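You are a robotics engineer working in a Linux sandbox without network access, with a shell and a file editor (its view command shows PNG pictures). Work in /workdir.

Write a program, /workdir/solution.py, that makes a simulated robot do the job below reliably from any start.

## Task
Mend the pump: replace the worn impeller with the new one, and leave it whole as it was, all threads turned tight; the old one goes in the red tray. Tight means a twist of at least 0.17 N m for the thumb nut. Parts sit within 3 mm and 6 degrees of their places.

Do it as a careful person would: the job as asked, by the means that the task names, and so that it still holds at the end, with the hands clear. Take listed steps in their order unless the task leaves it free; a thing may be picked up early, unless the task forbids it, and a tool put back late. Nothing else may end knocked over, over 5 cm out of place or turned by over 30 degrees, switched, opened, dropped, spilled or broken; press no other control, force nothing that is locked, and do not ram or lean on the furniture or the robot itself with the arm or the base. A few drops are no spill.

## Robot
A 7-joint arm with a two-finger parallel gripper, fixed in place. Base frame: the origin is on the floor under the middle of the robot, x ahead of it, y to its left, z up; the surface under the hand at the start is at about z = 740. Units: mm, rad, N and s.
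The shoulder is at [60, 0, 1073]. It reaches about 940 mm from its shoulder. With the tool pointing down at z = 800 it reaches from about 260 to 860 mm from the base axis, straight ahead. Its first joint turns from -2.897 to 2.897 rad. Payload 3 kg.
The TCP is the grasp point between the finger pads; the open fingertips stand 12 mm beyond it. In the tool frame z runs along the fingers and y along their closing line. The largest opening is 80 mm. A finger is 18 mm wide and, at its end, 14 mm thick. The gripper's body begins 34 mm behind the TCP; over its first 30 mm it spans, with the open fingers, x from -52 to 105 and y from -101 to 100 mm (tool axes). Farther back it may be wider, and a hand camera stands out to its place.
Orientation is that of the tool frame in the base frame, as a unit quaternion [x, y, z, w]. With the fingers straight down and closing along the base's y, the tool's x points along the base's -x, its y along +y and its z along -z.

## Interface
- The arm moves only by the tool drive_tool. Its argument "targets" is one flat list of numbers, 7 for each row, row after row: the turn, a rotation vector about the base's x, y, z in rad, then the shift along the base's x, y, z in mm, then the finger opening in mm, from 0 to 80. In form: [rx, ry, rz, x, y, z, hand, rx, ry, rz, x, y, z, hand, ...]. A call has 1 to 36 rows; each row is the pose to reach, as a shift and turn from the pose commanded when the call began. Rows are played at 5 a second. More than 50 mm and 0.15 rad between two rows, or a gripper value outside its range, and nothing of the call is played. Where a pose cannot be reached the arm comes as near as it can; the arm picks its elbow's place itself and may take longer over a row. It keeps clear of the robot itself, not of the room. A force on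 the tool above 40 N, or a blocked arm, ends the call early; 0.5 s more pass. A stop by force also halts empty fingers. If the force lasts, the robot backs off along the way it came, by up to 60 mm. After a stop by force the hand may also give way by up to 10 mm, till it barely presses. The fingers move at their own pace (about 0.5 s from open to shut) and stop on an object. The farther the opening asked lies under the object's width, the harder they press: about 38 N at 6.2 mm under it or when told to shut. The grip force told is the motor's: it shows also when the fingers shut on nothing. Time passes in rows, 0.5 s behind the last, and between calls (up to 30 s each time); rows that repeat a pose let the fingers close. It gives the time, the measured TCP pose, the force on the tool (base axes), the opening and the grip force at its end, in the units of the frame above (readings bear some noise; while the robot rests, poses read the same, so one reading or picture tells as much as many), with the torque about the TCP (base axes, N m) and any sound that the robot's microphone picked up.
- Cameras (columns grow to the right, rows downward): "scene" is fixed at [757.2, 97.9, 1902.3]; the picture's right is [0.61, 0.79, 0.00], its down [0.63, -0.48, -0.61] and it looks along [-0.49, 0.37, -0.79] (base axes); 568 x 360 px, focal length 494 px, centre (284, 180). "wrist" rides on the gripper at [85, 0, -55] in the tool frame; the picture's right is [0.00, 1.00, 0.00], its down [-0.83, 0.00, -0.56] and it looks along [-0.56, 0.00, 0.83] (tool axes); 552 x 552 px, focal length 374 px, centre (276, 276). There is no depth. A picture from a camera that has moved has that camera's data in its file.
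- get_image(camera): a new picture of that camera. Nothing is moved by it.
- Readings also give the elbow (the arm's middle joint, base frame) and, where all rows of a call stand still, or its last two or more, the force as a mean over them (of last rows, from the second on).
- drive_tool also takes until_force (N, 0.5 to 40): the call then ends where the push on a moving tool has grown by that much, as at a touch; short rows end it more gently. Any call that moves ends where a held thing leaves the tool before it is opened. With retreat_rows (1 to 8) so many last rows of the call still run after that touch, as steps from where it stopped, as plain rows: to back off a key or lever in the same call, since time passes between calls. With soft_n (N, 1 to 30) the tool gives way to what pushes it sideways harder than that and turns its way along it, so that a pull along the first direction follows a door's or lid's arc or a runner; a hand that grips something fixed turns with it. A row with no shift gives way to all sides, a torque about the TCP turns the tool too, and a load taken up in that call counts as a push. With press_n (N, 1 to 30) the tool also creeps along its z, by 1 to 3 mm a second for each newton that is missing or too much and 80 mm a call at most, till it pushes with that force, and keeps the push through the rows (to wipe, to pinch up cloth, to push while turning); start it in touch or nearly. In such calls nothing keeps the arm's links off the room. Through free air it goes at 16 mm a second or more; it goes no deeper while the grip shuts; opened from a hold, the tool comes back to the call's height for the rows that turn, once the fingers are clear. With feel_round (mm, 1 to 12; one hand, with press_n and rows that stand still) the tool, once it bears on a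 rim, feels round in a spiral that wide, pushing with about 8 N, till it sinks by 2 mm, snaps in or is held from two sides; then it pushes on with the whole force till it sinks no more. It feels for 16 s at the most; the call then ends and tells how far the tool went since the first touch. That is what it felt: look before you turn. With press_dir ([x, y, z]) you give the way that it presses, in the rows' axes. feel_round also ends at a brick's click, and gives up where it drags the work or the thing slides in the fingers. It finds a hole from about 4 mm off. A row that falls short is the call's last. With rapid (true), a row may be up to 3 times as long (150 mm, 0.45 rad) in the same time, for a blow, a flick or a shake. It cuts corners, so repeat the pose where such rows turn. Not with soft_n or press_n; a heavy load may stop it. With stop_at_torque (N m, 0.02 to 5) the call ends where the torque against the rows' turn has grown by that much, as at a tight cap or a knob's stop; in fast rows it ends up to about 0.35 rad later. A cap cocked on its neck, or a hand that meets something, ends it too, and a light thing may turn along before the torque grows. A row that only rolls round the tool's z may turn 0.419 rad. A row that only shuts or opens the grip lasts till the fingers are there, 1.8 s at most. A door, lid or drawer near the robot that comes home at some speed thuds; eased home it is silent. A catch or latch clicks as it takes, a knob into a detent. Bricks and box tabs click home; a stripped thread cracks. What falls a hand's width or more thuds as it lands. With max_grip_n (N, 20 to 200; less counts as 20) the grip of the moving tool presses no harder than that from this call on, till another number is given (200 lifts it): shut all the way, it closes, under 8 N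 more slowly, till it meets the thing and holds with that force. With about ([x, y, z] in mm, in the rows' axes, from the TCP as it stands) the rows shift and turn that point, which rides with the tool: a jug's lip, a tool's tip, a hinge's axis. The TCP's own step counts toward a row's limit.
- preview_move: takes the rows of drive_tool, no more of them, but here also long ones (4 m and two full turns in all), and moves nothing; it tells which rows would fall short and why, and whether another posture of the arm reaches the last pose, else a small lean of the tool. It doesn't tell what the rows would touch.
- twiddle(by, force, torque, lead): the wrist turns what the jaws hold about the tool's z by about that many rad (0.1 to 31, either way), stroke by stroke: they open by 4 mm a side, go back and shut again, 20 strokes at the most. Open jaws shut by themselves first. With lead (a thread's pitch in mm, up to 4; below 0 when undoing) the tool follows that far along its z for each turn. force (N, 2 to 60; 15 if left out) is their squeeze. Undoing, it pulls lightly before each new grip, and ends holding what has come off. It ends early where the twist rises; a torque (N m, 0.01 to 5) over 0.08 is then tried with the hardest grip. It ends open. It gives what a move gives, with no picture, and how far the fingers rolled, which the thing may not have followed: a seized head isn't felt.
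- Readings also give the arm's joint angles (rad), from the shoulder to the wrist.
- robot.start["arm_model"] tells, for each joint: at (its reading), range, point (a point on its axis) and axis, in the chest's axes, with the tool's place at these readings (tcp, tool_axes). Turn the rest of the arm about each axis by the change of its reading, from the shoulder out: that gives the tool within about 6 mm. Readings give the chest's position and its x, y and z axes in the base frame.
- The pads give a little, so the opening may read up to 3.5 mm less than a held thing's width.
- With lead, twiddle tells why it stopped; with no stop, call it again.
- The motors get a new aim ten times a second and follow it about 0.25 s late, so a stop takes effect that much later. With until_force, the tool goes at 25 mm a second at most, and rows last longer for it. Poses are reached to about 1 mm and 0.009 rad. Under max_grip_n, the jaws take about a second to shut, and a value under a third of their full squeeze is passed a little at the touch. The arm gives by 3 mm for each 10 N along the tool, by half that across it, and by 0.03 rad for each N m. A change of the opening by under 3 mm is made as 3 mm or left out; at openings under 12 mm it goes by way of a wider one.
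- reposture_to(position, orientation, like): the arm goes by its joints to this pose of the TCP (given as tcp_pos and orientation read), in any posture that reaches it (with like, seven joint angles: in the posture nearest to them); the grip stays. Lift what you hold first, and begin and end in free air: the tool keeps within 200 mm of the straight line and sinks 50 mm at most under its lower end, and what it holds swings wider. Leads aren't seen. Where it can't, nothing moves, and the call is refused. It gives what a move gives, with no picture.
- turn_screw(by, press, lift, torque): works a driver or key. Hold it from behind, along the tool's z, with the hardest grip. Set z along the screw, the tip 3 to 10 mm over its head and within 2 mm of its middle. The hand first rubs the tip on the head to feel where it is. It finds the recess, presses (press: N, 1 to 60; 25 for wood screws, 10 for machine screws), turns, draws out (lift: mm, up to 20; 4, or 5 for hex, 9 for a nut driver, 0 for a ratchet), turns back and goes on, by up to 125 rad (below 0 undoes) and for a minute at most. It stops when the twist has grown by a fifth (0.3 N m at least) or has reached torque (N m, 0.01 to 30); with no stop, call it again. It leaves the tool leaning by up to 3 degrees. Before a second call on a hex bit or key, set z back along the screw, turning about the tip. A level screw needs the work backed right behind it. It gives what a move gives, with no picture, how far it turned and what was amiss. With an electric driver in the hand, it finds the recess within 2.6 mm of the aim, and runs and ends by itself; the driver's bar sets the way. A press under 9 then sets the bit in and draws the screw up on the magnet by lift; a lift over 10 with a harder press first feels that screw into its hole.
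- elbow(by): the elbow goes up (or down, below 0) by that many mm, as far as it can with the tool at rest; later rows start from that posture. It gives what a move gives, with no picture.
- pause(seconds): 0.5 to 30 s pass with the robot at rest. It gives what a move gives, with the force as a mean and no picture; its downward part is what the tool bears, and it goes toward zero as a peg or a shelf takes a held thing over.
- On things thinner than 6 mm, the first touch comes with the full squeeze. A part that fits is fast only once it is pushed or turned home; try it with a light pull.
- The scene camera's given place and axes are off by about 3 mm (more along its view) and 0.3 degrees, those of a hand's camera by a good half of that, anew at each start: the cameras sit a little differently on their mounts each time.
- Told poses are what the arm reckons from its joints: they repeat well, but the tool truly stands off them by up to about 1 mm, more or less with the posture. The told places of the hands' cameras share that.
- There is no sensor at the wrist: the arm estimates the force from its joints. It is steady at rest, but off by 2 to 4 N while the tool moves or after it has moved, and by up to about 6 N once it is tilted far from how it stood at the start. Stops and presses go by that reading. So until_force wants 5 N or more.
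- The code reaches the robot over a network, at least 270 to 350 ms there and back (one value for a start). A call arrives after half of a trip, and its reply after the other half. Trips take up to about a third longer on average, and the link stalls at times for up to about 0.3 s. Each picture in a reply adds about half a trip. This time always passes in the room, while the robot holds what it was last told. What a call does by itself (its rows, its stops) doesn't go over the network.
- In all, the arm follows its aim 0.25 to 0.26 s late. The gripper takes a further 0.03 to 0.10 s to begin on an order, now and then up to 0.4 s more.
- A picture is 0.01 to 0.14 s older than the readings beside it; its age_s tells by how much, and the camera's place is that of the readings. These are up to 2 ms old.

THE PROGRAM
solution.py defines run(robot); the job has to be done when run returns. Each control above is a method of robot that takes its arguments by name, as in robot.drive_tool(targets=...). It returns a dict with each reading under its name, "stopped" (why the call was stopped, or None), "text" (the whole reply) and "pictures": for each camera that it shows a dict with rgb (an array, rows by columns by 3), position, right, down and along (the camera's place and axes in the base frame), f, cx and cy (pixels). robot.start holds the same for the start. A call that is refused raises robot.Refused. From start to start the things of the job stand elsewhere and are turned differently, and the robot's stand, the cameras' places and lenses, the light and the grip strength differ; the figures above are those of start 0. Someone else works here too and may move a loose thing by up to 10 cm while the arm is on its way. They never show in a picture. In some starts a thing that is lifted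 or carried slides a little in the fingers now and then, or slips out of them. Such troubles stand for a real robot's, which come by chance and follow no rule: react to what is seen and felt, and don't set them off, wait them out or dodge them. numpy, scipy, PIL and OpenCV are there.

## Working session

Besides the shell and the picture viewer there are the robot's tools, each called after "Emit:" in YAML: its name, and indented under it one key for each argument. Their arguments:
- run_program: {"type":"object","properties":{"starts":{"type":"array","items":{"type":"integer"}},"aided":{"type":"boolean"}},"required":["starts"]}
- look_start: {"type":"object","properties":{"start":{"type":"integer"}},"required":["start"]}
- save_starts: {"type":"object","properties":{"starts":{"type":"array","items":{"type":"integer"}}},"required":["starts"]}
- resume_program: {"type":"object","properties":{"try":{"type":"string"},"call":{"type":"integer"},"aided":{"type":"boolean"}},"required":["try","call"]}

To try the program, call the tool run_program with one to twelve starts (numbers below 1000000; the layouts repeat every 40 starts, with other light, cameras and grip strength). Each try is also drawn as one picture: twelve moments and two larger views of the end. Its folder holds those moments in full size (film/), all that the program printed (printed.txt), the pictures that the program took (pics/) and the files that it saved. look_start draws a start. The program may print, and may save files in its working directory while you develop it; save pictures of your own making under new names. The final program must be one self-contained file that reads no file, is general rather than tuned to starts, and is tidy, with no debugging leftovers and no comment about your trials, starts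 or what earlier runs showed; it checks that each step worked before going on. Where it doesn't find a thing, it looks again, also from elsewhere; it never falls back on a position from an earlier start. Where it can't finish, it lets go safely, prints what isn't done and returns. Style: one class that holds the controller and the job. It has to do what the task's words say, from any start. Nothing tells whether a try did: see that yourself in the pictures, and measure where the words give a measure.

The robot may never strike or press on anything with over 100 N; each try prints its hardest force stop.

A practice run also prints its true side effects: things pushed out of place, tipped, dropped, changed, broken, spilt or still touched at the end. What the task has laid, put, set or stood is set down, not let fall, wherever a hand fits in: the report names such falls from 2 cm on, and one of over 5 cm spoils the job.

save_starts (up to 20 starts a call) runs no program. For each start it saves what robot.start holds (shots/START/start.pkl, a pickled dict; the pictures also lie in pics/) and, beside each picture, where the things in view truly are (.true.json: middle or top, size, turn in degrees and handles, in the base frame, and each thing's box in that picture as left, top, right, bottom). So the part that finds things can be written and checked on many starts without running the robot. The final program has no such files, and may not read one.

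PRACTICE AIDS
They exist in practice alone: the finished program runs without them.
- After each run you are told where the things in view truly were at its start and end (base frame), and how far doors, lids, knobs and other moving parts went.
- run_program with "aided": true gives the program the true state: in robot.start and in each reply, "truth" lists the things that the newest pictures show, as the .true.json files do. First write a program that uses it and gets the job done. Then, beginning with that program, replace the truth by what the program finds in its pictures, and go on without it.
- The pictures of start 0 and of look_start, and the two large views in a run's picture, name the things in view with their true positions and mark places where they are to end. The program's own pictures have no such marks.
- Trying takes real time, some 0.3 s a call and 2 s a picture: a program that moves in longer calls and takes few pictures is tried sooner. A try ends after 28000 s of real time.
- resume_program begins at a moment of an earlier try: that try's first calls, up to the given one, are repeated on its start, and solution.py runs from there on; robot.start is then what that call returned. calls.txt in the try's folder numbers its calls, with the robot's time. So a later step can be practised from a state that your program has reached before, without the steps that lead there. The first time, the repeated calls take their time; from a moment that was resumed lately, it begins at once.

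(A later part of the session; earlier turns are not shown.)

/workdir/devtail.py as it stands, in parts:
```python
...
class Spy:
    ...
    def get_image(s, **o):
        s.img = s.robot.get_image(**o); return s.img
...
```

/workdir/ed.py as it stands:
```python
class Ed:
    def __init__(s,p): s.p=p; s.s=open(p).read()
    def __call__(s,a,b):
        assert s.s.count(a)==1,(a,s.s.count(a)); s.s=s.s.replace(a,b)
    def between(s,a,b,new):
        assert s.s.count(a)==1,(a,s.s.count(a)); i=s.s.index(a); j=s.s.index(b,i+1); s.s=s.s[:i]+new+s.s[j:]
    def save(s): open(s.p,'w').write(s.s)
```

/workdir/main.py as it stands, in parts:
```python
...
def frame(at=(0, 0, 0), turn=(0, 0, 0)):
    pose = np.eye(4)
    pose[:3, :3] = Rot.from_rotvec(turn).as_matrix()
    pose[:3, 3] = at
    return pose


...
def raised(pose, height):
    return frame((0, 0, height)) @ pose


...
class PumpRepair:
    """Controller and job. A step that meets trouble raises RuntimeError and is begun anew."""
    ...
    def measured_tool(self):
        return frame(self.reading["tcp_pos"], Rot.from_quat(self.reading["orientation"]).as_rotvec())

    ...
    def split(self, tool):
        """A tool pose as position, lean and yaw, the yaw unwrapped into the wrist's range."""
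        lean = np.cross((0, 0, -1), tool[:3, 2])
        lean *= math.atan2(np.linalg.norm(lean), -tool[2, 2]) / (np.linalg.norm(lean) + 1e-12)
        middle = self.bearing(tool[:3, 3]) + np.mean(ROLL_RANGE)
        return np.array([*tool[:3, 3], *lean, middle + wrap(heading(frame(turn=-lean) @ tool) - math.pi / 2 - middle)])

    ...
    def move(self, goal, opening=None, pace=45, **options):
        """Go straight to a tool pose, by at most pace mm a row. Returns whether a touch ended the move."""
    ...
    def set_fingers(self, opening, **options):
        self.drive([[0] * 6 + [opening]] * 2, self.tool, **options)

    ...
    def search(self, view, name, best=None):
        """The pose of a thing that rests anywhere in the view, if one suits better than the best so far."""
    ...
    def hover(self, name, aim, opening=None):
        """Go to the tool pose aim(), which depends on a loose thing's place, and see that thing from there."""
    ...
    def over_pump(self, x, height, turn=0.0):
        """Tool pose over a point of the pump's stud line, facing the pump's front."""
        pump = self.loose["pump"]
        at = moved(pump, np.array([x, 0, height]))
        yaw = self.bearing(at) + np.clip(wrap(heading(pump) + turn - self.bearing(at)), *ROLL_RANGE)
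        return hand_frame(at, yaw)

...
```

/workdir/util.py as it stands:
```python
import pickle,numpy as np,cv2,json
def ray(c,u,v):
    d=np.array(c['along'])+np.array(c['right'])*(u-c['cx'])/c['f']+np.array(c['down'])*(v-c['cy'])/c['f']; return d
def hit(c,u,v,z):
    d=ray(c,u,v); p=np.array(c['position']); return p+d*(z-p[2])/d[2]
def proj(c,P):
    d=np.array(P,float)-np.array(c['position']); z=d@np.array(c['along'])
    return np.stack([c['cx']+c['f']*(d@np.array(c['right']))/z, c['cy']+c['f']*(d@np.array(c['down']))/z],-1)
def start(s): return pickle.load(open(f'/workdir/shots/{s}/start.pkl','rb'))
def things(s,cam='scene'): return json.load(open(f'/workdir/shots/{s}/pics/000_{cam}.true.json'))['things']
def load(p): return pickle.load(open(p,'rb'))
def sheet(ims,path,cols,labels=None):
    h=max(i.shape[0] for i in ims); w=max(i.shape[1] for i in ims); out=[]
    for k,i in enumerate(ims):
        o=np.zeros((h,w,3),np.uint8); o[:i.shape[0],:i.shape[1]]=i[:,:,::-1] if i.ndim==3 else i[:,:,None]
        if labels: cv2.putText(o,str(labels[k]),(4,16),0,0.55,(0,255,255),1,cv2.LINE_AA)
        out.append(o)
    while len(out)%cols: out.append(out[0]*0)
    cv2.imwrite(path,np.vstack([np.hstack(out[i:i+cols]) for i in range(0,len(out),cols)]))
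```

Emit:
resume_program:
  try: "053_start1015"
  call: 392
  aided: true

```text
start 1015: the program ran to its end; ended at 867 s after 13 calls; force stops 0; side effects: none; picture: runs/054_start1015/film.png
truly, at the start (base frame, mm): pump motor middle [98.0, 793.0, 806.0], turned 3.0 degrees; pump seal middle [98.0, 793.0, 808.0], turned 3.0 degrees; new impeller middle [379.0, 676.0, 761.0], turned -162.0 degrees; pump housing middle [99.0, 781.0, 839.0], turned 3.0 degrees; thumb nut middle [50.0, 790.0, 856.0], turned 3.0 degrees; thumb nut middle [146.0, 796.0, 856.0], turned 3.0 degrees; red tray top [188.0, 605.0, 753.0], turned 37.0 degrees
truly, at the end (base frame, mm): pump motor middle [97.0, 780.0, 806.0], turned 3.0 degrees; pump seal middle [97.0, 780.0, 808.0], turned 3.0 degrees; new impeller middle [97.0, 780.0, 829.0], turned 179.0 degrees; pump housing middle [97.0, 767.0, 839.0], turned 3.0 degrees; thumb nut middle [49.0, 777.0, 856.0], turned -148.0 degrees; thumb nut middle [145.0, 782.0, 856.0], turned -136.0 degrees; worn impeller middle [189.0, 607.0, 765.0], turned 21.0 degrees; red tray top [188.0, 604.0, 753.0], turned 37.0 degrees; drain pump board middle [195.0, 745.0, 744.0], turned -3.0 degrees; tray middle [188.0, 604.0, 760.0], turned 127.0 degrees; drain pump leaflet middle [120.0, 1077.0, 873.0], turned 0.0 degrees
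[95.7, 779.3, 864.3] [0.5, -0.6, -0.1] 40.3 None
       pump motor [97.0, 780.0, 806.0] 3.0 0
[95.8, 779.2, 864.8] F [1.4, -2.5, 0.8] T [-0.11, -0.04, 0.0] w 23.2 39.9 [1.375, 1.044, 0.269, 0.993, -0.26, 1.145, 0.003]  False
       pump motor [97.0, 780.0, 806.0] 3.0 0
[95.8, 779.2, 864.8] F [1.0, 1.1, -9.2] T [-0.04, -0.1, 0.0] w 23.2 40.3 [1.375, 1.042, 0.269, 0.995, -0.26, 1.145, 0.003]  False
       pump motor [97.0, 780.0, 806.0] 3.0 0
[94.9, 795.2, 870.6] F [-0.6, -4.9, -4.2] T [-0.09, 0.04, 0.15] w 23.2 40.1 [1.41, 1.154, 0.264, 0.773, -0.257, 1.251, -0.019]  False
       pump motor [97.0, 788.0, 812.0] 3.0 8
[94.9, 795.4, 870.6] F [-1.7, -6.6, 1.6] T [-0.19, -0.1, -0.03] w 23.2 40.3 [1.407, 1.145, 0.265, 0.792, -0.257, 1.236, -0.017]  False
       pump motor [97.0, 789.0, 812.0] 3.0 8
[95.1, 796.0, 871.0] F [-0.8, 1.5, -1.2] T [-0.25, -0.21, -0.05] w 40.3 0.0 [1.408, 1.147, 0.265, 0.785, -0.257, 1.239, -0.019]  False
       pump motor [97.0, 780.0, 806.0] 3.0 0
[95.7, 795.5, 908.7] F [-0.3, 1.8, 0.6] T [-0.26, -0.14, -0.03] w 40.3 0.0 [1.408, 1.103, 0.269, 0.768, -0.251, 1.3, -0.023]  False
       pump motor [97.0, 780.0, 806.0] 3.0 0
```

```bash
cd /workdir && cp main_053.py solution.py
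```

```text
(no output)
```

```bash
cd /workdir && python - <<'EOF'
import pickle,numpy as np,glob,re
s=pickle.load(open('shots/15/start.pkl','rb'))
print(s['arm_model']['range']); print(s['chest position'], s['arm_model']['point'][:2])
# how well aims were reached, against distance
rows=[]
for f in sorted(glob.glob('runs/0[2-4]*/log.txt')):
    for l in open(f):
        m=re.search(r"drive \{'max_grip_n': (\d+)\} (\[.*?\]) aim \[(.*?)\] F (\[.*?\])",l)
        if m:
            p=np.array(eval(m.group(2))); a=np.array([float(x) for x in m.group(3).split()])
            rows.append((np.hypot(a[0],a[1]),*(p-a),a[0],a[1],a[2],int(m.group(1)),int(f.split('start')[1].split('/')[0])))
rows=np.array(rows); np.set_printoptions(precision=1,suppress=True,linewidth=200)
print(len(rows)); print(rows[np.argsort(-np.linalg.norm(rows[:,1:4],axis=1))[:12]])
EOF
grep -n -A8 "max_grip_n': 200" runs/044_*/log.txt | cut -c1-190 | head -60
```

```text
[[-2.86234, 2.86234], [-1.72788, 1.72788], [-2.86234, 2.86234], [0.10472, 3.03687], [-2.86234, 2.86234], [-0.57596, 3.12414], [-3.64774, 2.07694]]
[0.1, 0.0, 1073.0] [[60.0, 0.0, 0.0], [60.0, 0.0, 0.0]]
2317
[[824.3  -0.4   0.9   3.1  21.9 824.  758.7  45.   22. ]
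 [667.4   0.3   1.4   2.1 -64.9 664.3 758.6  45.    8. ]
 [804.7  -1.3   1.2  -1.4 515.6 617.8 864.9  38.    7. ]
 [733.4   1.1  -0.7  -1.2 169.1 713.6 866.3  25.  239. ]
 [682.6   0.1   0.6   1.7 132.8 669.6 841.6  45.   11. ]
 [722.2  -0.2   0.2   1.7 -29.9 721.6 759.7  45.   11. ]
 [561.5  -1.    0.6   1.2  31.6 560.6 760.1  45.   11. ]
 [683.2   1.3   0.3  -1.  120.8 672.5 865.9  25.  222. ]
 [807.5  -0.2  -1.   -1.3 515.5 621.5 866.   25.    7. ]
 [807.5   0.3  -1.1  -1.1 515.5 621.5 866.   25.    7. ]
 [758.6  -1.5   0.3  -0.   60.8 756.2 866.2  25.  234. ]
 [653.9   1.1  -1.    0.4 640.2 133.2 866.2  38.    5. ]]
```

```bash
cd /workdir && cat > exp9.py <<'EOF'

def run(robot):
    def truth():
        for t in robot.get_image(camera='wrist').get('truth') or []:
            if t['name'] in ('pump motor',): print('      ', t['name'], t['centre'], t['yaw'], t['tilt'])
    class Wrap:
        def __getattr__(s, k): return getattr(robot, k)
        def drive_tool(s, **o):
            r = robot.drive_tool(**o); print(r['tcp_pos'], r['orientation'], 'F', r['ft_force'], 'T', r['torque'], 'w', r['width'], r['joint angles'], (r['stopped'] or '')[:40], 'out of reach' in r['text']); truth(); s.last = r; return r
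    j = PumpRepair.__new__(PumpRepair); j.robot = Wrap(); j.reading = robot.start; j.tool = j.measured_tool()
    j.shoulder = np.array([60., 0, 1073]); j.opening = 40; j.held = None
    j.set_fingers(0, max_grip_n=200); start = j.tool; way = frame((0, 14, 0))
    j.move(raised(start, 14), pace=2)
    j.move(way @ raised(start, 14), pace=3)
    j.move(way @ start, pace=2)
    print(j.reading['text'][-400:])
    j.set_fingers(32)
    j.move(raised(j.tool, 44))
    j.move(way @ start, pace=5, until_force=10)
    j.move(raised(j.tool, 44))
EOF
cat main.py exp9.py > solution.py
```

```text
(no output)
```

Emit:
resume_program:
  try: "053_start1015"
  call: 392
  aided: true

```text
start 1015: the program ran to its end; ended at 873 s after 16 calls; force stops 0; side effects: none; picture: runs/055_start1015/film.png
truly, at the start (base frame, mm): pump motor middle [98.0, 793.0, 806.0], turned 3.0 degrees; pump seal middle [98.0, 793.0, 808.0], turned 3.0 degrees; new impeller middle [379.0, 676.0, 761.0], turned -162.0 degrees; pump housing middle [99.0, 781.0, 839.0], turned 3.0 degrees; thumb nut middle [50.0, 790.0, 856.0], turned 3.0 degrees; thumb nut middle [146.0, 796.0, 856.0], turned 3.0 degrees; red tray top [188.0, 605.0, 753.0], turned 37.0 degrees
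truly, at the end (base frame, mm): pump motor middle [98.0, 793.0, 806.0], turned 3.0 degrees; pump seal middle [98.0, 793.0, 808.0], turned 3.0 degrees; pump housing middle [98.0, 781.0, 839.0], turned 3.0 degrees; thumb nut middle [50.0, 790.0, 856.0], turned -148.0 degrees; thumb nut middle [146.0, 795.0, 856.0], turned -136.0 degrees; worn impeller middle [189.0, 607.0, 765.0], turned 21.0 degrees; red tray top [188.0, 605.0, 753.0], turned 37.0 degrees; drain pump board middle [195.0, 745.0, 744.0], turned -3.0 degrees; tray middle [188.0, 605.0, 760.0], turned 127.0 degrees; drain pump leaflet middle [120.0, 1077.0, 873.0], turned 0.0 degrees
[95.8, 779.2, 864.8] [0.725, -0.688, 0.005, 0.002] F [1.5, -0.6, 0.2] T [-0.07, -0.05, -0.01] w 23.2 [1.375, 1.044, 0.269, 0.993, -0.26, 1.145, 0.003]  False
       pump motor [97.0, 780.0, 806.0] 3.0 0
[95.8, 779.9, 879.9] [0.725, -0.688, 0.001, 0.002] F [1.7, 1.3, -14.6] T [-0.22, 0.03, -0.1] w 23.2 [1.37, 1.019, 0.276, 1.0, -0.255, 1.157, 0.0]  False
       pump motor [97.0, 780.0, 819.0] 3.0 1
[96.0, 793.3, 878.0] [0.725, -0.688, 0.004, 0.001] F [1.5, -0.7, -16.8] T [0.02, 0.11, 0.06] w 23.2 [1.4, 1.114, 0.267, 0.831, -0.257, 1.23, -0.014]  False
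       pump motor [97.0, 793.0, 819.0] 3.0 1
[96.5, 793.4, 865.6] [0.725, -0.688, 0.002, 0.001] F [2.0, 0.0, -11.0] T [-0.3, 0.16, 0.04] w 23.2 [1.398, 1.126, 0.265, 0.84, -0.258, 1.206, -0.014]  False
       pump motor [98.0, 794.0, 807.0] 3.0 1
5.6]
orientation: [0.725, -0.688, 0.002, 0.001]
ft_force: [2.0, 0.0, -11.0]
torque: [-0.3, 0.16, 0.04]
width: 23.2
finger_force: 39.4
joint angles: [1.398, 1.126, 0.265, 0.84, -0.258, 1.206, -0.014]
elbow: [94.0, 318.2, 1137.0]
joints allow a turn about the tool's z of: [2.269, -3.665]
chest position: [-0.1, 0.1, 1073.0]
chest axes: [[1.0, 0.0, -0.0001], [0.0, 1.0, -0.0003], [0.0001, 0.0003, 1.0]]
[96.5, 793.5, 866.0] [0.725, -0.688, 0.002, 0.001] F [-0.7, 0.3, 0.9] T [-0.13, -0.29, 0.13] w 32.2 [1.4, 1.127, 0.265, 0.836, -0.258, 1.208, -0.014]  False
       pump motor [98.0, 793.0, 806.0] 3.0 0
[95.2, 793.7, 907.7] [0.725, -0.688, 0.002, 0.001] F [0.4, 0.0, -2.1] T [0.01, -0.1, 0.03] w 32.2 [1.401, 1.08, 0.271, 0.813, -0.251, 1.278, -0.016]  False
       pump motor [98.0, 793.0, 806.0] 3.0 0
[95.8, 792.8, 864.4] [0.725, -0.688, 0.002, 0.001] F [-0.1, 1.2, 0.9] T [-0.16, -0.15, 0.03] w 32.2 [1.4, 1.127, 0.265, 0.84, -0.258, 1.204, -0.012]  False
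       pump motor [98.0, 793.0, 806.0] 3.0 0
[95.8, 793.5, 908.1] [0.725, -0.688, 0.002, 0.001] F [0.5, 0.2, 0.0] T [-0.05, 0.07, -0.05] w 32.2 [1.4, 1.079, 0.271, 0.815, -0.251, 1.276, -0.016]  False
       pump motor [98.0, 793.0, 806.0] 3.0 0
```

```bash
cd /workdir && cp main_053.py solution.py
```

```text
(no output)
```

```bash
cd /workdir && python - <<'EOF'
from ed import Ed
r=Ed('main.py')
r('''        """Take the closed pump by its neck and move it to a pose close by."""
        self.hover("pump", lambda: self.over_pump(0, 160), 40)
''','''        """Take the closed pump by its neck, lift it just clear and set it down at a pose close by."""
        self.hover("pump", lambda: self.over_pump(0, 160), 34)
''')
r('''        self.move(raised(start, 5), pace=2)
        self.move(way @ raised(start, 5), pace=3)
        self.move(way @ start, pace=2)
        self.loose["pump"] = way @ pump
        self.set_fingers(40)
''','''        self.move(raised(start, 14), pace=2)
        self.move(way @ raised(start, 14), pace=3)
        self.move(way @ raised(start, -2), pace=2)
        self.loose["pump"] = way @ pump
        self.set_fingers(34)
''')
r.save()
import json,numpy as np
out=[]
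for s in range(40):
    T=json.load(open(f'shots/{s}/pics/000_scene.true.json'))['things']
    n=[t for t in T if t['name']=='thumb nut']
    if n: out.append((round(max(np.hypot(t['centre'][0]-60,t['centre'][1]) for t in n)),s))
print(sorted(out,reverse=True))
EOF
sed -n '/def carry_pump/,/def tray_place/p' main.py; cp main.py solution.py; cp main.py main_056.py
```

```text
[(813, 18), (802, 13), (801, 15), (801, 14), (801, 3), (788, 39), (771, 12), (771, 7), (763, 36), (761, 23), (756, 34), (748, 26), (745, 4), (731, 22), (722, 10), (716, 38), (712, 31), (708, 32), (706, 2), (706, 0), (688, 37), (684, 33), (684, 27), (677, 17), (675, 11), (670, 6), (669, 19), (660, 21), (648, 30), (646, 9), (635, 16), (635, 1), (634, 24), (633, 35), (632, 8), (631, 25), (625, 20), (617, 29), (594, 28), (588, 5)]
    def carry_pump(self, goal):
        """Take the closed pump by its neck, lift it just clear and set it down at a pose close by."""
        self.hover("pump", lambda: self.over_pump(0, 160), 34)
        if self.move(self.over_pump(0, 116), pace=5, until_force=10):
            raise RuntimeError("the fingers met something over the pump")
        self.set_fingers(0, max_grip_n=200)
        pump, start = self.loose["pump"], self.tool
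        way = frame((*goal[:2, 3], 0), (0, 0, heading(goal) - heading(pump))) @ frame((*-pump[:2, 3], 0))
        self.move(raised(start, 14), pace=2)
        self.move(way @ raised(start, 14), pace=3)
        self.move(way @ raised(start, -2), pace=2)
        self.loose["pump"] = way @ pump
        self.set_fingers(34)
        self.hover("pump", lambda: self.over_pump(0, 160))

    def draw_pump_near(self):
        """Bring the far nut within reach of an upright hand, if it isn't and a nut holds the housing down."""
        if not any(name in self.fitted and self.height_of(name) < 3 for name in NUTS):
            return
        for _ in range(3):
            pump = self.loose["pump"]
            spare = min(self.spare_reach(self.over_pump(x, 150)) for x in (-STUD_X, STUD_X))
            if spare > 8:
                return
            self.carry_pump(frame((*(spare - 17) * unit(self.bearing(pump[:2, 3])), 0)) @ pump)
        raise RuntimeError("the pump stays out of reach")

    def put_pump_back(self):
        """Return the pump to its place, if it was drawn near or has crept along with the nuts."""
        self.hover("pump", lambda: self.over_pump(0, 160))
        for _ in range(3):
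            pump = self.loose["pump"]
            if apart(pump, self.pump_home) < 12 and abs(wrap(heading(pump) - heading(self.pump_home))) < 0.1:
                return
            self.carry_pump(self.pump_home)
        raise RuntimeError("the pump isn't back in its place")

    def tray_place(self):
```

Emit:
run_program:
  starts: [1058,1053,1055,1054,1043,1039,1024,1025,1026,1027,1028,1029]

```text
start 1058: the program ran to its end; ended at 844 s after 385 calls; force stops 0; side effects: none; picture: runs/056_start1058/film.png
truly, at the start (base frame, mm): pump motor middle [840.0, -49.0, 806.0], turned -54.0 degrees; pump seal middle [840.0, -49.0, 808.0], turned -54.0 degrees; new impeller middle [688.0, 35.0, 761.0], turned 19.0 degrees; pump housing middle [830.0, -56.0, 839.0], turned -54.0 degrees; thumb nut middle [812.0, -10.0, 856.0], turned -54.0 degrees; thumb nut middle [868.0, -88.0, 856.0], turned -54.0 degrees; red tray top [714.0, -240.0, 753.0], turned 75.0 degrees
truly, at the end (base frame, mm): pump motor middle [840.0, -49.0, 806.0], turned -54.0 degrees; pump seal middle [840.0, -49.0, 808.0], turned -54.0 degrees; pump housing middle [830.0, -56.0, 839.0], turned -54.0 degrees; thumb nut middle [812.0, -10.0, 856.0], turned -92.0 degrees; thumb nut middle [868.0, -88.0, 856.0], turned 38.0 degrees; worn impeller middle [714.0, -243.0, 765.0], turned -116.0 degrees; red tray top [714.0, -240.0, 753.0], turned 75.0 degrees; drain pump board middle [794.0, -48.0, 744.0], turned -92.0 degrees; tray middle [714.0, -240.0, 760.0], turned 165.0 degrees
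The pump is mended.

start 1053: the program ran to its end; ended at 944 s after 428 calls; force stops 0; side effects: none; picture: runs/056_start1053/film.png
truly, at the start (base frame, mm): pump motor middle [827.0, 1.0, 806.0], turned -135.0 degrees; pump seal middle [827.0, 1.0, 808.0], turned -135.0 degrees; new impeller middle [816.0, -166.0, 761.0], turned 110.0 degrees; pump housing middle [819.0, 10.0, 839.0], turned -135.0 degrees; thumb nut middle [861.0, 35.0, 856.0], turned -135.0 degrees; thumb nut middle [793.0, -32.0, 856.0], turned -135.0 degrees; red tray top [721.0, -252.0, 753.0], turned 85.0 degrees
truly, at the end (base frame, mm): pump motor middle [827.0, 1.0, 806.0], turned -135.0 degrees; pump seal middle [827.0, 1.0, 808.0], turned -135.0 degrees; pump housing middle [819.0, 9.0, 839.0], turned -135.0 degrees; thumb nut middle [861.0, 35.0, 856.0], turned -59.0 degrees; thumb nut middle [793.0, -33.0, 856.0], turned -180.0 degrees; worn impeller middle [722.0, -254.0, 765.0], turned -108.0 degrees; red tray top [721.0, -252.0, 753.0], turned 85.0 degrees; drain pump board middle [868.0, -86.0, 744.0], turned -90.0 degrees; tray middle [721.0, -252.0, 760.0], turned 175.0 degrees
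429 s: stopped in row 5: the held thing left the tool; the commanded pose is now the measured one
471 s: stopped in row 5: the held thing left the tool; the commanded pose is now the measured one
The pump is mended.

start 1055: the program ran to its end; ended at 851 s after 396 calls; force stops 0; side effects: none; picture: runs/056_start1055/film.png
truly, at the start (base frame, mm): pump motor middle [98.0, 793.0, 806.0], turned 3.0 degrees; pump seal middle [98.0, 793.0, 808.0], turned 3.0 degrees; new impeller middle [379.0, 676.0, 761.0], turned -162.0 degrees; pump housing middle [99.0, 781.0, 839.0], turned 3.0 degrees; thumb nut middle [50.0, 790.0, 856.0], turned 3.0 degrees; thumb nut middle [146.0, 796.0, 856.0], turned 3.0 degrees; red tray top [188.0, 605.0, 753.0], turned 37.0 degrees
truly, at the end (base frame, mm): pump motor middle [99.0, 791.0, 806.0], turned 3.0 degrees; pump seal middle [99.0, 791.0, 808.0], turned 3.0 degrees; pump housing middle [99.0, 779.0, 839.0], turned 3.0 degrees; thumb nut middle [51.0, 788.0, 856.0], turned 28.0 degrees; thumb nut middle [146.0, 794.0, 856.0], turned -26.0 degrees; worn impeller middle [189.0, 606.0, 765.0], turned 3.0 degrees; red tray top [188.0, 605.0, 753.0], turned 37.0 degrees; tray middle [188.0, 605.0, 760.0], turned 127.0 degrees; drain pump board middle [195.0, 745.0, 744.0], turned -3.0 degrees
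The pump is mended.

start 1054: the program ran to its end; ended at 894 s after 458 calls; force stops 0; side effects: none; picture: runs/056_start1054/film.png
truly, at the start (base frame, mm): pump motor middle [535.0, 602.0, 806.0], turned 7.0 degrees; pump seal middle [535.0, 602.0, 808.0], turned 7.0 degrees; new impeller middle [451.0, 444.0, 761.0], turned 141.0 degrees; pump housing middle [537.0, 589.0, 839.0], turned 7.0 degrees; thumb nut middle [488.0, 596.0, 856.0], turned 7.0 degrees; thumb nut middle [583.0, 607.0, 856.0], turned 7.0 degrees; red tray top [616.0, 371.0, 753.0], turned -64.0 degrees; drain pump board middle [477.0, 565.0, 744.0], turned -44.0 degrees; tray middle [616.0, 371.0, 760.0], turned 26.0 degrees
truly, at the end (base frame, mm): pump motor middle [530.0, 590.0, 806.0], turned 7.0 degrees; pump seal middle [530.0, 590.0, 808.0], turned 7.0 degrees; pump housing middle [531.0, 578.0, 839.0], turned 7.0 degrees; thumb nut middle [482.0, 584.0, 857.0], turned -84.0 degrees; thumb nut middle [420.0, 619.0, 756.0], turned 128.0 degrees; worn impeller middle [617.0, 374.0, 765.0], turned 45.0 degrees; red tray top [617.0, 371.0, 753.0], turned -64.0 degrees; drain pump board middle [477.0, 565.0, 744.0], turned -44.0 degrees; tray middle [617.0, 371.0, 760.0], turned 26.0 degrees
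478 s: the left nut isn't in the fingers
609 s: stopped in row 5: the held thing left the tool; the commanded pose is now the measured one
637 s: stopped in row 19: the held thing left the tool; the commanded pose is now the measured one
743 s: stopped in row 4: the held thing left the tool; the commanded pose is now the measured one
830 s: stopped in row 4: the held thing left the tool; the commanded pose is now the measured one
862 s: stopped in row 10: the held thing left the tool; the commanded pose is now the measured one
888 s: stopped in row 6: the held thing left the tool; the commanded pose is now the measured one
Not done: screw on the right nut; tighten the nuts; put the pump back

start 1043: the program ran to its end; ended at 900 s after 404 calls; force stops 0; side effects: none; picture: runs/056_start1043/film.png
truly, at the start (base frame, mm): pump motor middle [40.0, 791.0, 806.0], turned 13.0 degrees; new impeller middle [34.0, 660.0, 761.0], turned 123.0 degrees; pump housing middle [42.0, 779.0, 839.0], turned 13.0 degrees; thumb nut middle [-7.0, 781.0, 856.0], turned 13.0 degrees; thumb nut middle [86.0, 801.0, 856.0], turned 13.0 degrees; red tray top [325.0, 724.0, 753.0], turned -91.0 degrees
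truly, at the end (base frame, mm): pump motor middle [40.0, 789.0, 806.0], turned 12.0 degrees; pump seal middle [40.0, 789.0, 808.0], turned 12.0 degrees; pump housing middle [42.0, 777.0, 839.0], turned 12.0 degrees; thumb nut middle [-7.0, 779.0, 856.0], turned -147.0 degrees; thumb nut middle [87.0, 800.0, 856.0], turned 20.0 degrees; worn impeller middle [325.0, 726.0, 765.0], turned 31.0 degrees; red tray top [325.0, 724.0, 753.0], turned -91.0 degrees; drain pump board middle [56.0, 787.0, 744.0], turned -1.0 degrees; tray middle [325.0, 724.0, 760.0], turned -1.0 degrees
The pump is mended.

start 1039: the program ran to its end; ended at 799 s after 365 calls; force stops 0; side effects: none; picture: runs/056_start1039/film.png
truly, at the start (base frame, mm): pump motor middle [209.0, 739.0, 806.0], turned 32.0 degrees; pump seal middle [209.0, 739.0, 808.0], turned 32.0 degrees; new impeller middle [280.0, 576.0, 761.0], turned 71.0 degrees; pump housing middle [216.0, 729.0, 839.0], turned 32.0 degrees; thumb nut middle [169.0, 714.0, 856.0], turned 32.0 degrees; thumb nut middle [250.0, 765.0, 856.0], turned 32.0 degrees; red tray top [387.0, 552.0, 753.0], turned 126.0 degrees
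truly, at the end (base frame, mm): pump motor middle [209.0, 740.0, 806.0], turned 32.0 degrees; pump seal middle [209.0, 740.0, 808.0], turned 32.0 degrees; pump housing middle [215.0, 730.0, 839.0], turned 32.0 degrees; thumb nut middle [168.0, 715.0, 856.0], turned 132.0 degrees; thumb nut middle [250.0, 765.0, 856.0], turned -55.0 degrees; worn impeller middle [386.0, 555.0, 765.0], turned 54.0 degrees; red tray top [387.0, 552.0, 753.0], turned 126.0 degrees; drain pump board middle [197.0, 693.0, 744.0], turned 2.0 degrees; tray middle [387.0, 552.0, 760.0], turned -144.0 degrees
The pump is mended.

start 1024: the program ran to its end; ended at 792 s after 364 calls; force stops 0; side effects: none; picture: runs/056_start1024/film.png
truly, at the start (base frame, mm): pump motor middle [91.0, 608.0, 806.0], turned 28.0 degrees; pump seal middle [91.0, 608.0, 808.0], turned 28.0 degrees; new impeller middle [258.0, 583.0, 761.0], turned -139.0 degrees; pump housing middle [97.0, 597.0, 839.0], turned 28.0 degrees; thumb nut middle [49.0, 585.0, 856.0], turned 28.0 degrees; thumb nut middle [134.0, 630.0, 856.0], turned 28.0 degrees; red tray top [393.0, 624.0, 753.0], turned -92.0 degrees
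truly, at the end (base frame, mm): pump motor middle [90.0, 607.0, 806.0], turned 27.0 degrees; pump seal middle [90.0, 607.0, 808.0], turned 26.0 degrees; pump housing middle [95.0, 596.0, 839.0], turned 27.0 degrees; thumb nut middle [47.0, 585.0, 856.0], turned 46.0 degrees; thumb nut middle [133.0, 628.0, 856.0], turned -45.0 degrees; worn impeller middle [396.0, 626.0, 765.0], turned 19.0 degrees; red tray top [393.0, 624.0, 753.0], turned -92.0 degrees; drain pump board middle [126.0, 695.0, 744.0], turned -2.0 degrees
The pump is mended.

start 1025: the program ran to its end; ended at 868 s after 384 calls; force stops 0; side effects: none; picture: runs/056_start1025/film.png
truly, at the start (base frame, mm): pump motor middle [667.0, 135.0, 806.0], turned -68.0 degrees; pump seal middle [667.0, 135.0, 808.0], turned -68.0 degrees; new impeller middle [625.0, -116.0, 761.0], turned 147.0 degrees; pump housing middle [656.0, 130.0, 839.0], turned -68.0 degrees; thumb nut middle [649.0, 179.0, 856.0], turned -68.0 degrees; thumb nut middle [685.0, 90.0, 856.0], turned -68.0 degrees; red tray top [655.0, -270.0, 753.0], turned -179.0 degrees
truly, at the end (base frame, mm): pump motor middle [666.0, 135.0, 806.0], turned -71.0 degrees; pump seal middle [666.0, 135.0, 808.0], turned -71.0 degrees; pump housing middle [653.0, 132.0, 839.0], turned -71.0 degrees; thumb nut middle [650.0, 181.0, 856.0], turned -134.0 degrees; thumb nut middle [681.0, 90.0, 856.0], turned 3.0 degrees; worn impeller middle [655.0, -271.0, 765.0], turned -71.0 degrees; red tray top [655.0, -270.0, 753.0], turned -179.0 degrees; drain pump board middle [712.0, 1.0, 744.0], turned -89.0 degrees
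The pump is mended.

start 1026: the program ran to its end; ended at 1557 s after 723 calls; force stops 0; side effects: none; picture: runs/056_start1026/film.png
truly, at the start (base frame, mm): pump motor middle [110.0, 714.0, 806.0], turned -45.0 degrees; new impeller middle [361.0, 567.0, 761.0], turned -150.0 degrees; pump housing middle [101.0, 705.0, 839.0], turned -45.0 degrees; thumb nut middle [76.0, 748.0, 856.0], turned -45.0 degrees; thumb nut middle [144.0, 680.0, 856.0], turned -45.0 degrees; red tray top [429.0, 652.0, 753.0], turned -93.0 degrees; drain pump board middle [177.0, 685.0, 744.0], turned 2.0 degrees
truly, at the end (base frame, mm): pump motor middle [108.0, 713.0, 806.0], turned -47.0 degrees; pump seal middle [108.0, 713.0, 808.0], turned -47.0 degrees; pump housing middle [99.0, 705.0, 839.0], turned -47.0 degrees; thumb nut middle [75.0, 748.0, 856.0], turned -79.0 degrees; thumb nut middle [141.0, 678.0, 856.0], turned -7.0 degrees; worn impeller middle [430.0, 654.0, 765.0], turned 16.0 degrees; red tray top [429.0, 652.0, 753.0], turned -93.0 degrees; drain pump board middle [177.0, 686.0, 744.0], turned 2.0 degrees
455 s: stopped in row 5: the held thing left the tool; the commanded pose is now the measured one
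801 s: the left nut doesn't stand up
1154 s: the left nut doesn't stand up
The pump is mended.

start 1027: the program ran to its end; ended at 882 s after 393 calls; force stops 0; side effects: none; picture: runs/056_start1027/film.png
truly, at the start (base frame, mm): pump motor middle [497.0, 515.0, 806.0], turned -48.0 degrees; pump seal middle [497.0, 515.0, 808.0], turned -48.0 degrees; new impeller middle [545.0, 374.0, 761.0], turned 177.0 degrees; pump housing middle [488.0, 507.0, 839.0], turned -48.0 degrees; thumb nut middle [465.0, 551.0, 856.0], turned -48.0 degrees; thumb nut middle [529.0, 479.0, 856.0], turned -48.0 degrees; red tray top [658.0, 325.0, 753.0], turned 105.0 degrees; drain pump board middle [594.0, 495.0, 744.0], turned -45.0 degrees; tray middle [658.0, 325.0, 760.0], turned -165.0 degrees
truly, at the end (base frame, mm): pump motor middle [496.0, 514.0, 806.0], turned -48.0 degrees; pump seal middle [496.0, 514.0, 808.0], turned -48.0 degrees; pump housing middle [487.0, 505.0, 839.0], turned -48.0 degrees; thumb nut middle [464.0, 549.0, 856.0], turned -67.0 degrees; thumb nut middle [528.0, 478.0, 856.0], turned -100.0 degrees; worn impeller middle [659.0, 327.0, 765.0], turned 25.0 degrees; red tray top [658.0, 325.0, 753.0], turned 105.0 degrees; drain pump board middle [594.0, 495.0, 744.0], turned -45.0 degrees; tray middle [658.0, 325.0, 760.0], turned -165.0 degrees
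The pump is mended.

start 1028: the program ran to its end; ended at 792 s after 358 calls; force stops 0; side effects: none; picture: runs/056_start1028/film.png
truly, at the start (base frame, mm): pump motor middle [637.0, 12.0, 806.0], turned -108.0 degrees; pump seal middle [637.0, 12.0, 808.0], turned -108.0 degrees; new impeller middle [568.0, -175.0, 761.0], turned -119.0 degrees; pump housing middle [625.0, 16.0, 839.0], turned -108.0 degrees; thumb nut middle [651.0, 58.0, 856.0], turned -108.0 degrees; thumb nut middle [622.0, -34.0, 856.0], turned -108.0 degrees; red tray top [629.0, -286.0, 753.0], turned 179.0 degrees
truly, at the end (base frame, mm): pump motor middle [633.0, 10.0, 806.0], turned -113.0 degrees; pump seal middle [633.0, 10.0, 808.0], turned -113.0 degrees; pump housing middle [623.0, 15.0, 839.0], turned -113.0 degrees; thumb nut middle [652.0, 55.0, 856.0], turned -134.0 degrees; thumb nut middle [615.0, -34.0, 856.0], turned -62.0 degrees; worn impeller middle [630.0, -288.0, 765.0], turned -72.0 degrees; red tray top [629.0, -286.0, 753.0], turned 179.0 degrees; drain pump board middle [692.0, -16.0, 744.0], turned -91.0 degrees
The pump is mended.

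start 1029: the program ran to its end; ended at 825 s after 371 calls; force stops 0; side effects: none; picture: runs/056_start1029/film.png
truly, at the start (base frame, mm): pump motor middle [237.0, 577.0, 806.0], turned -2.0 degrees; pump seal middle [237.0, 577.0, 808.0], turned -2.0 degrees; new impeller middle [382.0, 645.0, 761.0], turned 1.0 degrees; pump housing middle [237.0, 565.0, 839.0], turned -2.0 degrees; thumb nut middle [189.0, 578.0, 856.0], turned -2.0 degrees; thumb nut middle [285.0, 575.0, 856.0], turned -2.0 degrees; red tray top [492.0, 637.0, 753.0], turned -89.0 degrees
truly, at the end (base frame, mm): pump motor middle [235.0, 575.0, 806.0], turned -3.0 degrees; pump seal middle [235.0, 575.0, 808.0], turned -3.0 degrees; pump housing middle [234.0, 563.0, 839.0], turned -3.0 degrees; thumb nut middle [187.0, 578.0, 856.0], turned -63.0 degrees; thumb nut middle [283.0, 572.0, 856.0], turned -84.0 degrees; worn impeller middle [492.0, 639.0, 765.0], turned 19.0 degrees; red tray top [492.0, 637.0, 753.0], turned -89.0 degrees; drain pump board middle [221.0, 693.0, 744.0], turned 1.0 degrees
The pump is mended.
```

```bash
cd /workdir && cat > pv.py <<'EOF'
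import sys,glob,json,cv2,numpy as np
from util import sheet
run,t0,t1,out=sys.argv[1],float(sys.argv[2]),float(sys.argv[3]),sys.argv[4]
T=[float(l.split()[1]) for l in open(f'runs/{run}/calls.txt') if 'get_image' in l]
C=[int(l.split()[0]) for l in open(f'runs/{run}/calls.txt') if 'get_image' in l]
F=sorted(glob.glob(f'runs/{run}/pics/*_wrist.png'))[1:]
print(len(T),len(F))
ims=[];lab=[]
for t,c,f in zip(T,C,F):
    if t0<=t<=t1:
        im=cv2.imread(f)[:,:,::-1]; j=json.load(open(f[:-3]+'json'))
        z=j['position'][2]
        crop=im[150:450,126:426] if z<960 else cv2.resize(im,(300,300),interpolation=cv2.INTER_AREA)
        ims.append(cv2.resize(crop,(250,250),interpolation=cv2.INTER_AREA)); lab.append(f'{t:.0f}s c{c} z{z:.0f}')
print(len(ims)); sheet(ims[:36],out,6,lab[:36])
EOF
python pv.py 056_start1026 450 810 tmp/a.png; python pv.py 056_start1054 590 895 tmp/b.png
```

```text
128 128
30
82 82
31
```

View /workdir/tmp/a.png

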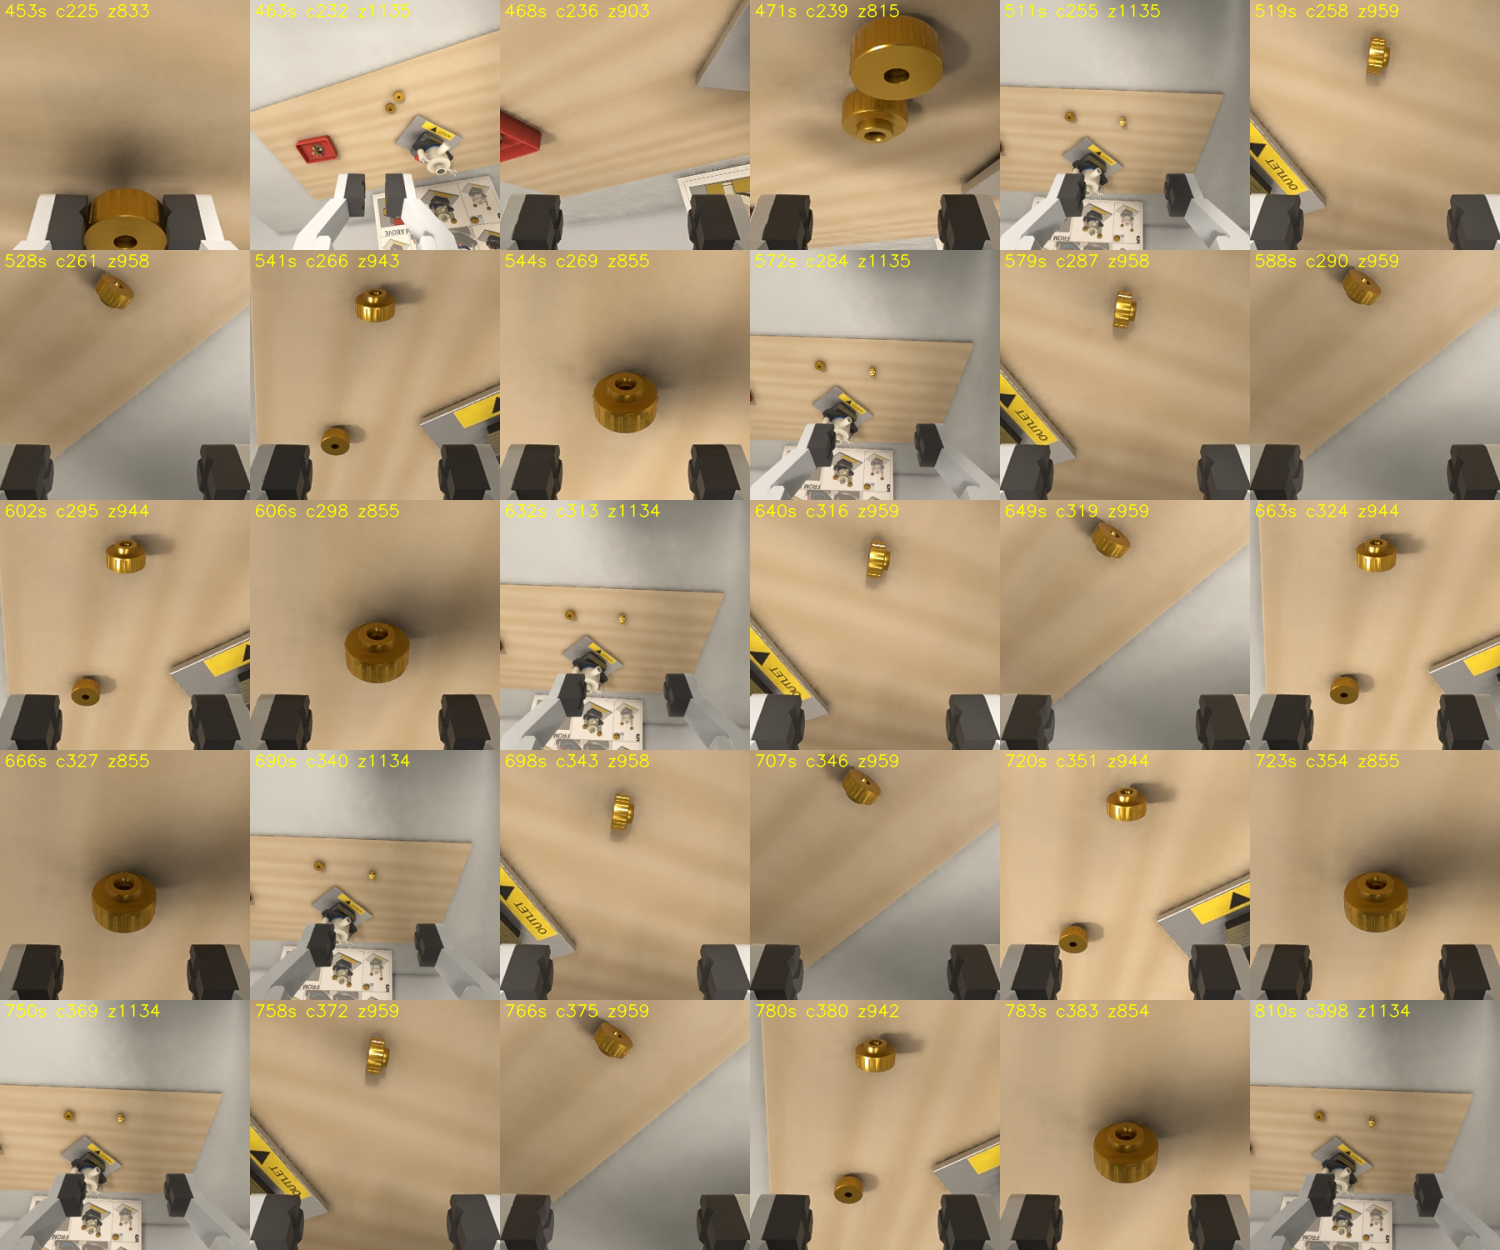

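View /workdir/tmp/b.png

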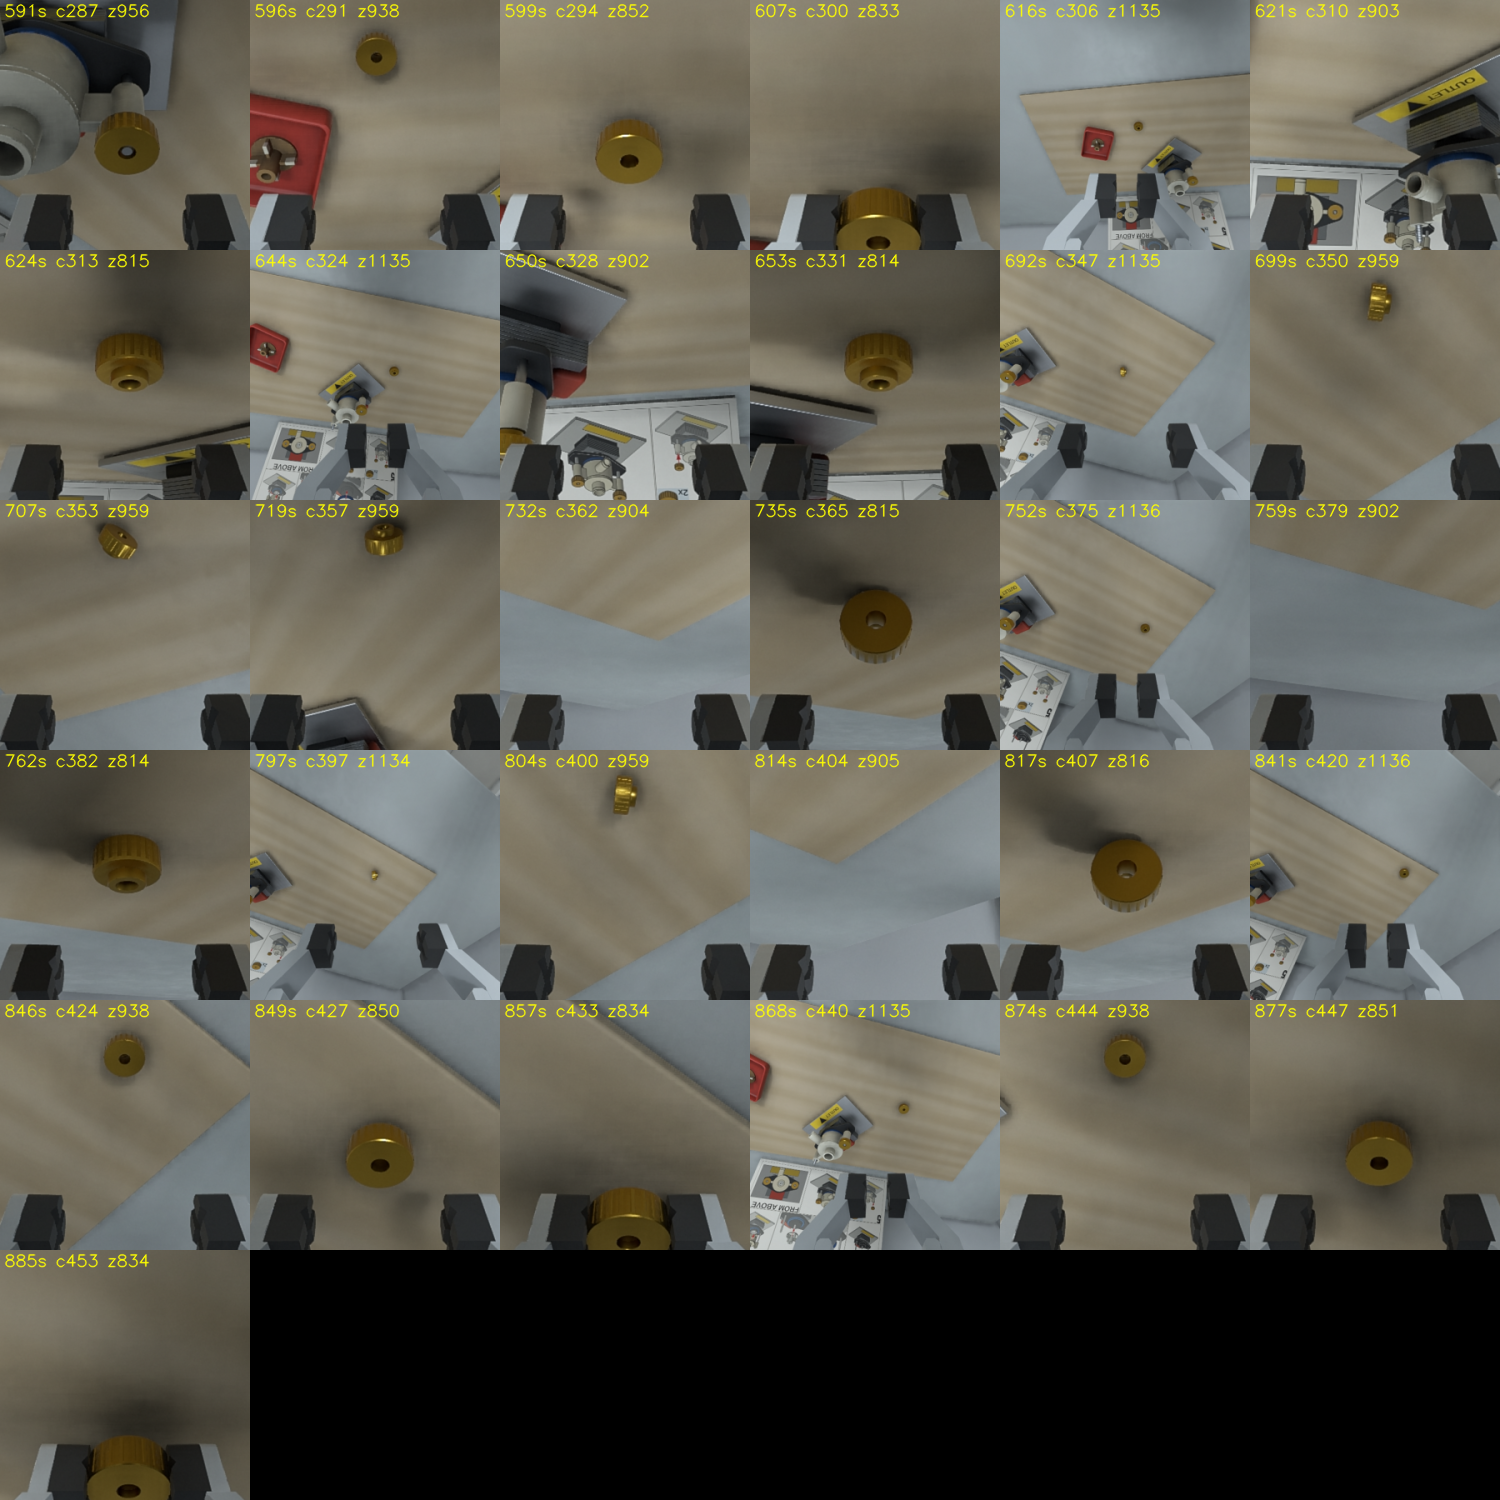

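```bash
cd /workdir && cat rj.py; head -50 ev12.py; ls runs | grep -E "^0(2[4-9]|3|4[0-4])" | tr '\n' ' '
```

```text
from main import *
import util,glob,sys,dbg
np.set_printoptions(precision=2,suppress=True,linewidth=200)
class R:
    Refused=KeyError
    def pause(s,seconds): return s.d
    def get_image(s,camera): return s.d
def job(run,n):
    d,st=util.load(f'runs/{run}/v{n:03d}.pkl')
    r=R(); r.start=util.start(int(run.split('start')[1])%40); r.d=d
    j=PumpRepair(r)
    for k,v in st.items(): setattr(j,k,v)
    v=j.look(); j.truth=d.get('truth') or []
    return j,v
from rj import *
import main,sys
from multiprocessing import Pool
def one(a):
    run,k=a
    js=[job(run,k+i) for i in range(4)]; j=js[1][0]; views=[v for _,v in js]
    t=[t for t in js[2][0].truth if t['name']=='pump motor'][0]; c=np.array([*t['centre'][:2],749])
    out=[]; base=j.loose['pump']
    for off in ((0,0),(3,0),(-3,0),(0,3),(0,-3)):
        g=frame((*off,0))@base
        p,s,m=fit(views,j.shape('pump'),g,ANY_LEVEL,camera_play=CAMERA_PLAY)
        ps=[]
        for v in views[1:]:
            j.loose['pump']=g
            if j.spot(v,'pump'): ps.append(j.loose['pump'])
        g2=g.copy(); g2[:3,3]=np.mean([q[:3,3] for q in ps],0) if ps else g[:3,3]
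        p2,s2,m2=fit(views,j.shape('pump'),g2,ANY_LEVEL,camera_play=CAMERA_PLAY)
        out.append(f'{s:.2f}/{s2:.2f}({len(ps)})')
    return run,k,(base[:3,3]-c).round(1),out
if __name__=='__main__':
    A=[(r[5:],2) for r in sorted(glob.glob('runs/038_*'))]+[('038_start224',6)]
    import os; print(os.cpu_count())
    with Pool(4) as P:
        for r in P.map(one,A): print(*r)
024_start0 024_start10 024_start13 024_start14 024_start15 024_start22 024_start3 024_start39 024_start7 024_start8 025_start1 025_start11 025_start12 025_start13 025_start2 025_start22 025_start4 025_start5 025_start6 025_start7 025_start8 025_start9 026_start11 027_start8 028_start39 029_start8 030_start8 031_start8 032_start7 033_start2 034_start13 035_start12 036_start6 037_start8 038_start216 038_start217 038_start218 038_start219 038_start220 038_start221 038_start222 038_start223 038_start224 038_start225 038_start226 038_start227 039_start224 040_start216 041_start225 042_start219 043_start221 044_start228 044_start229 044_start230 044_start231 044_start232 044_start233 044_start234 044_start235 044_start236 044_start237 044_start238 044_start239 
```

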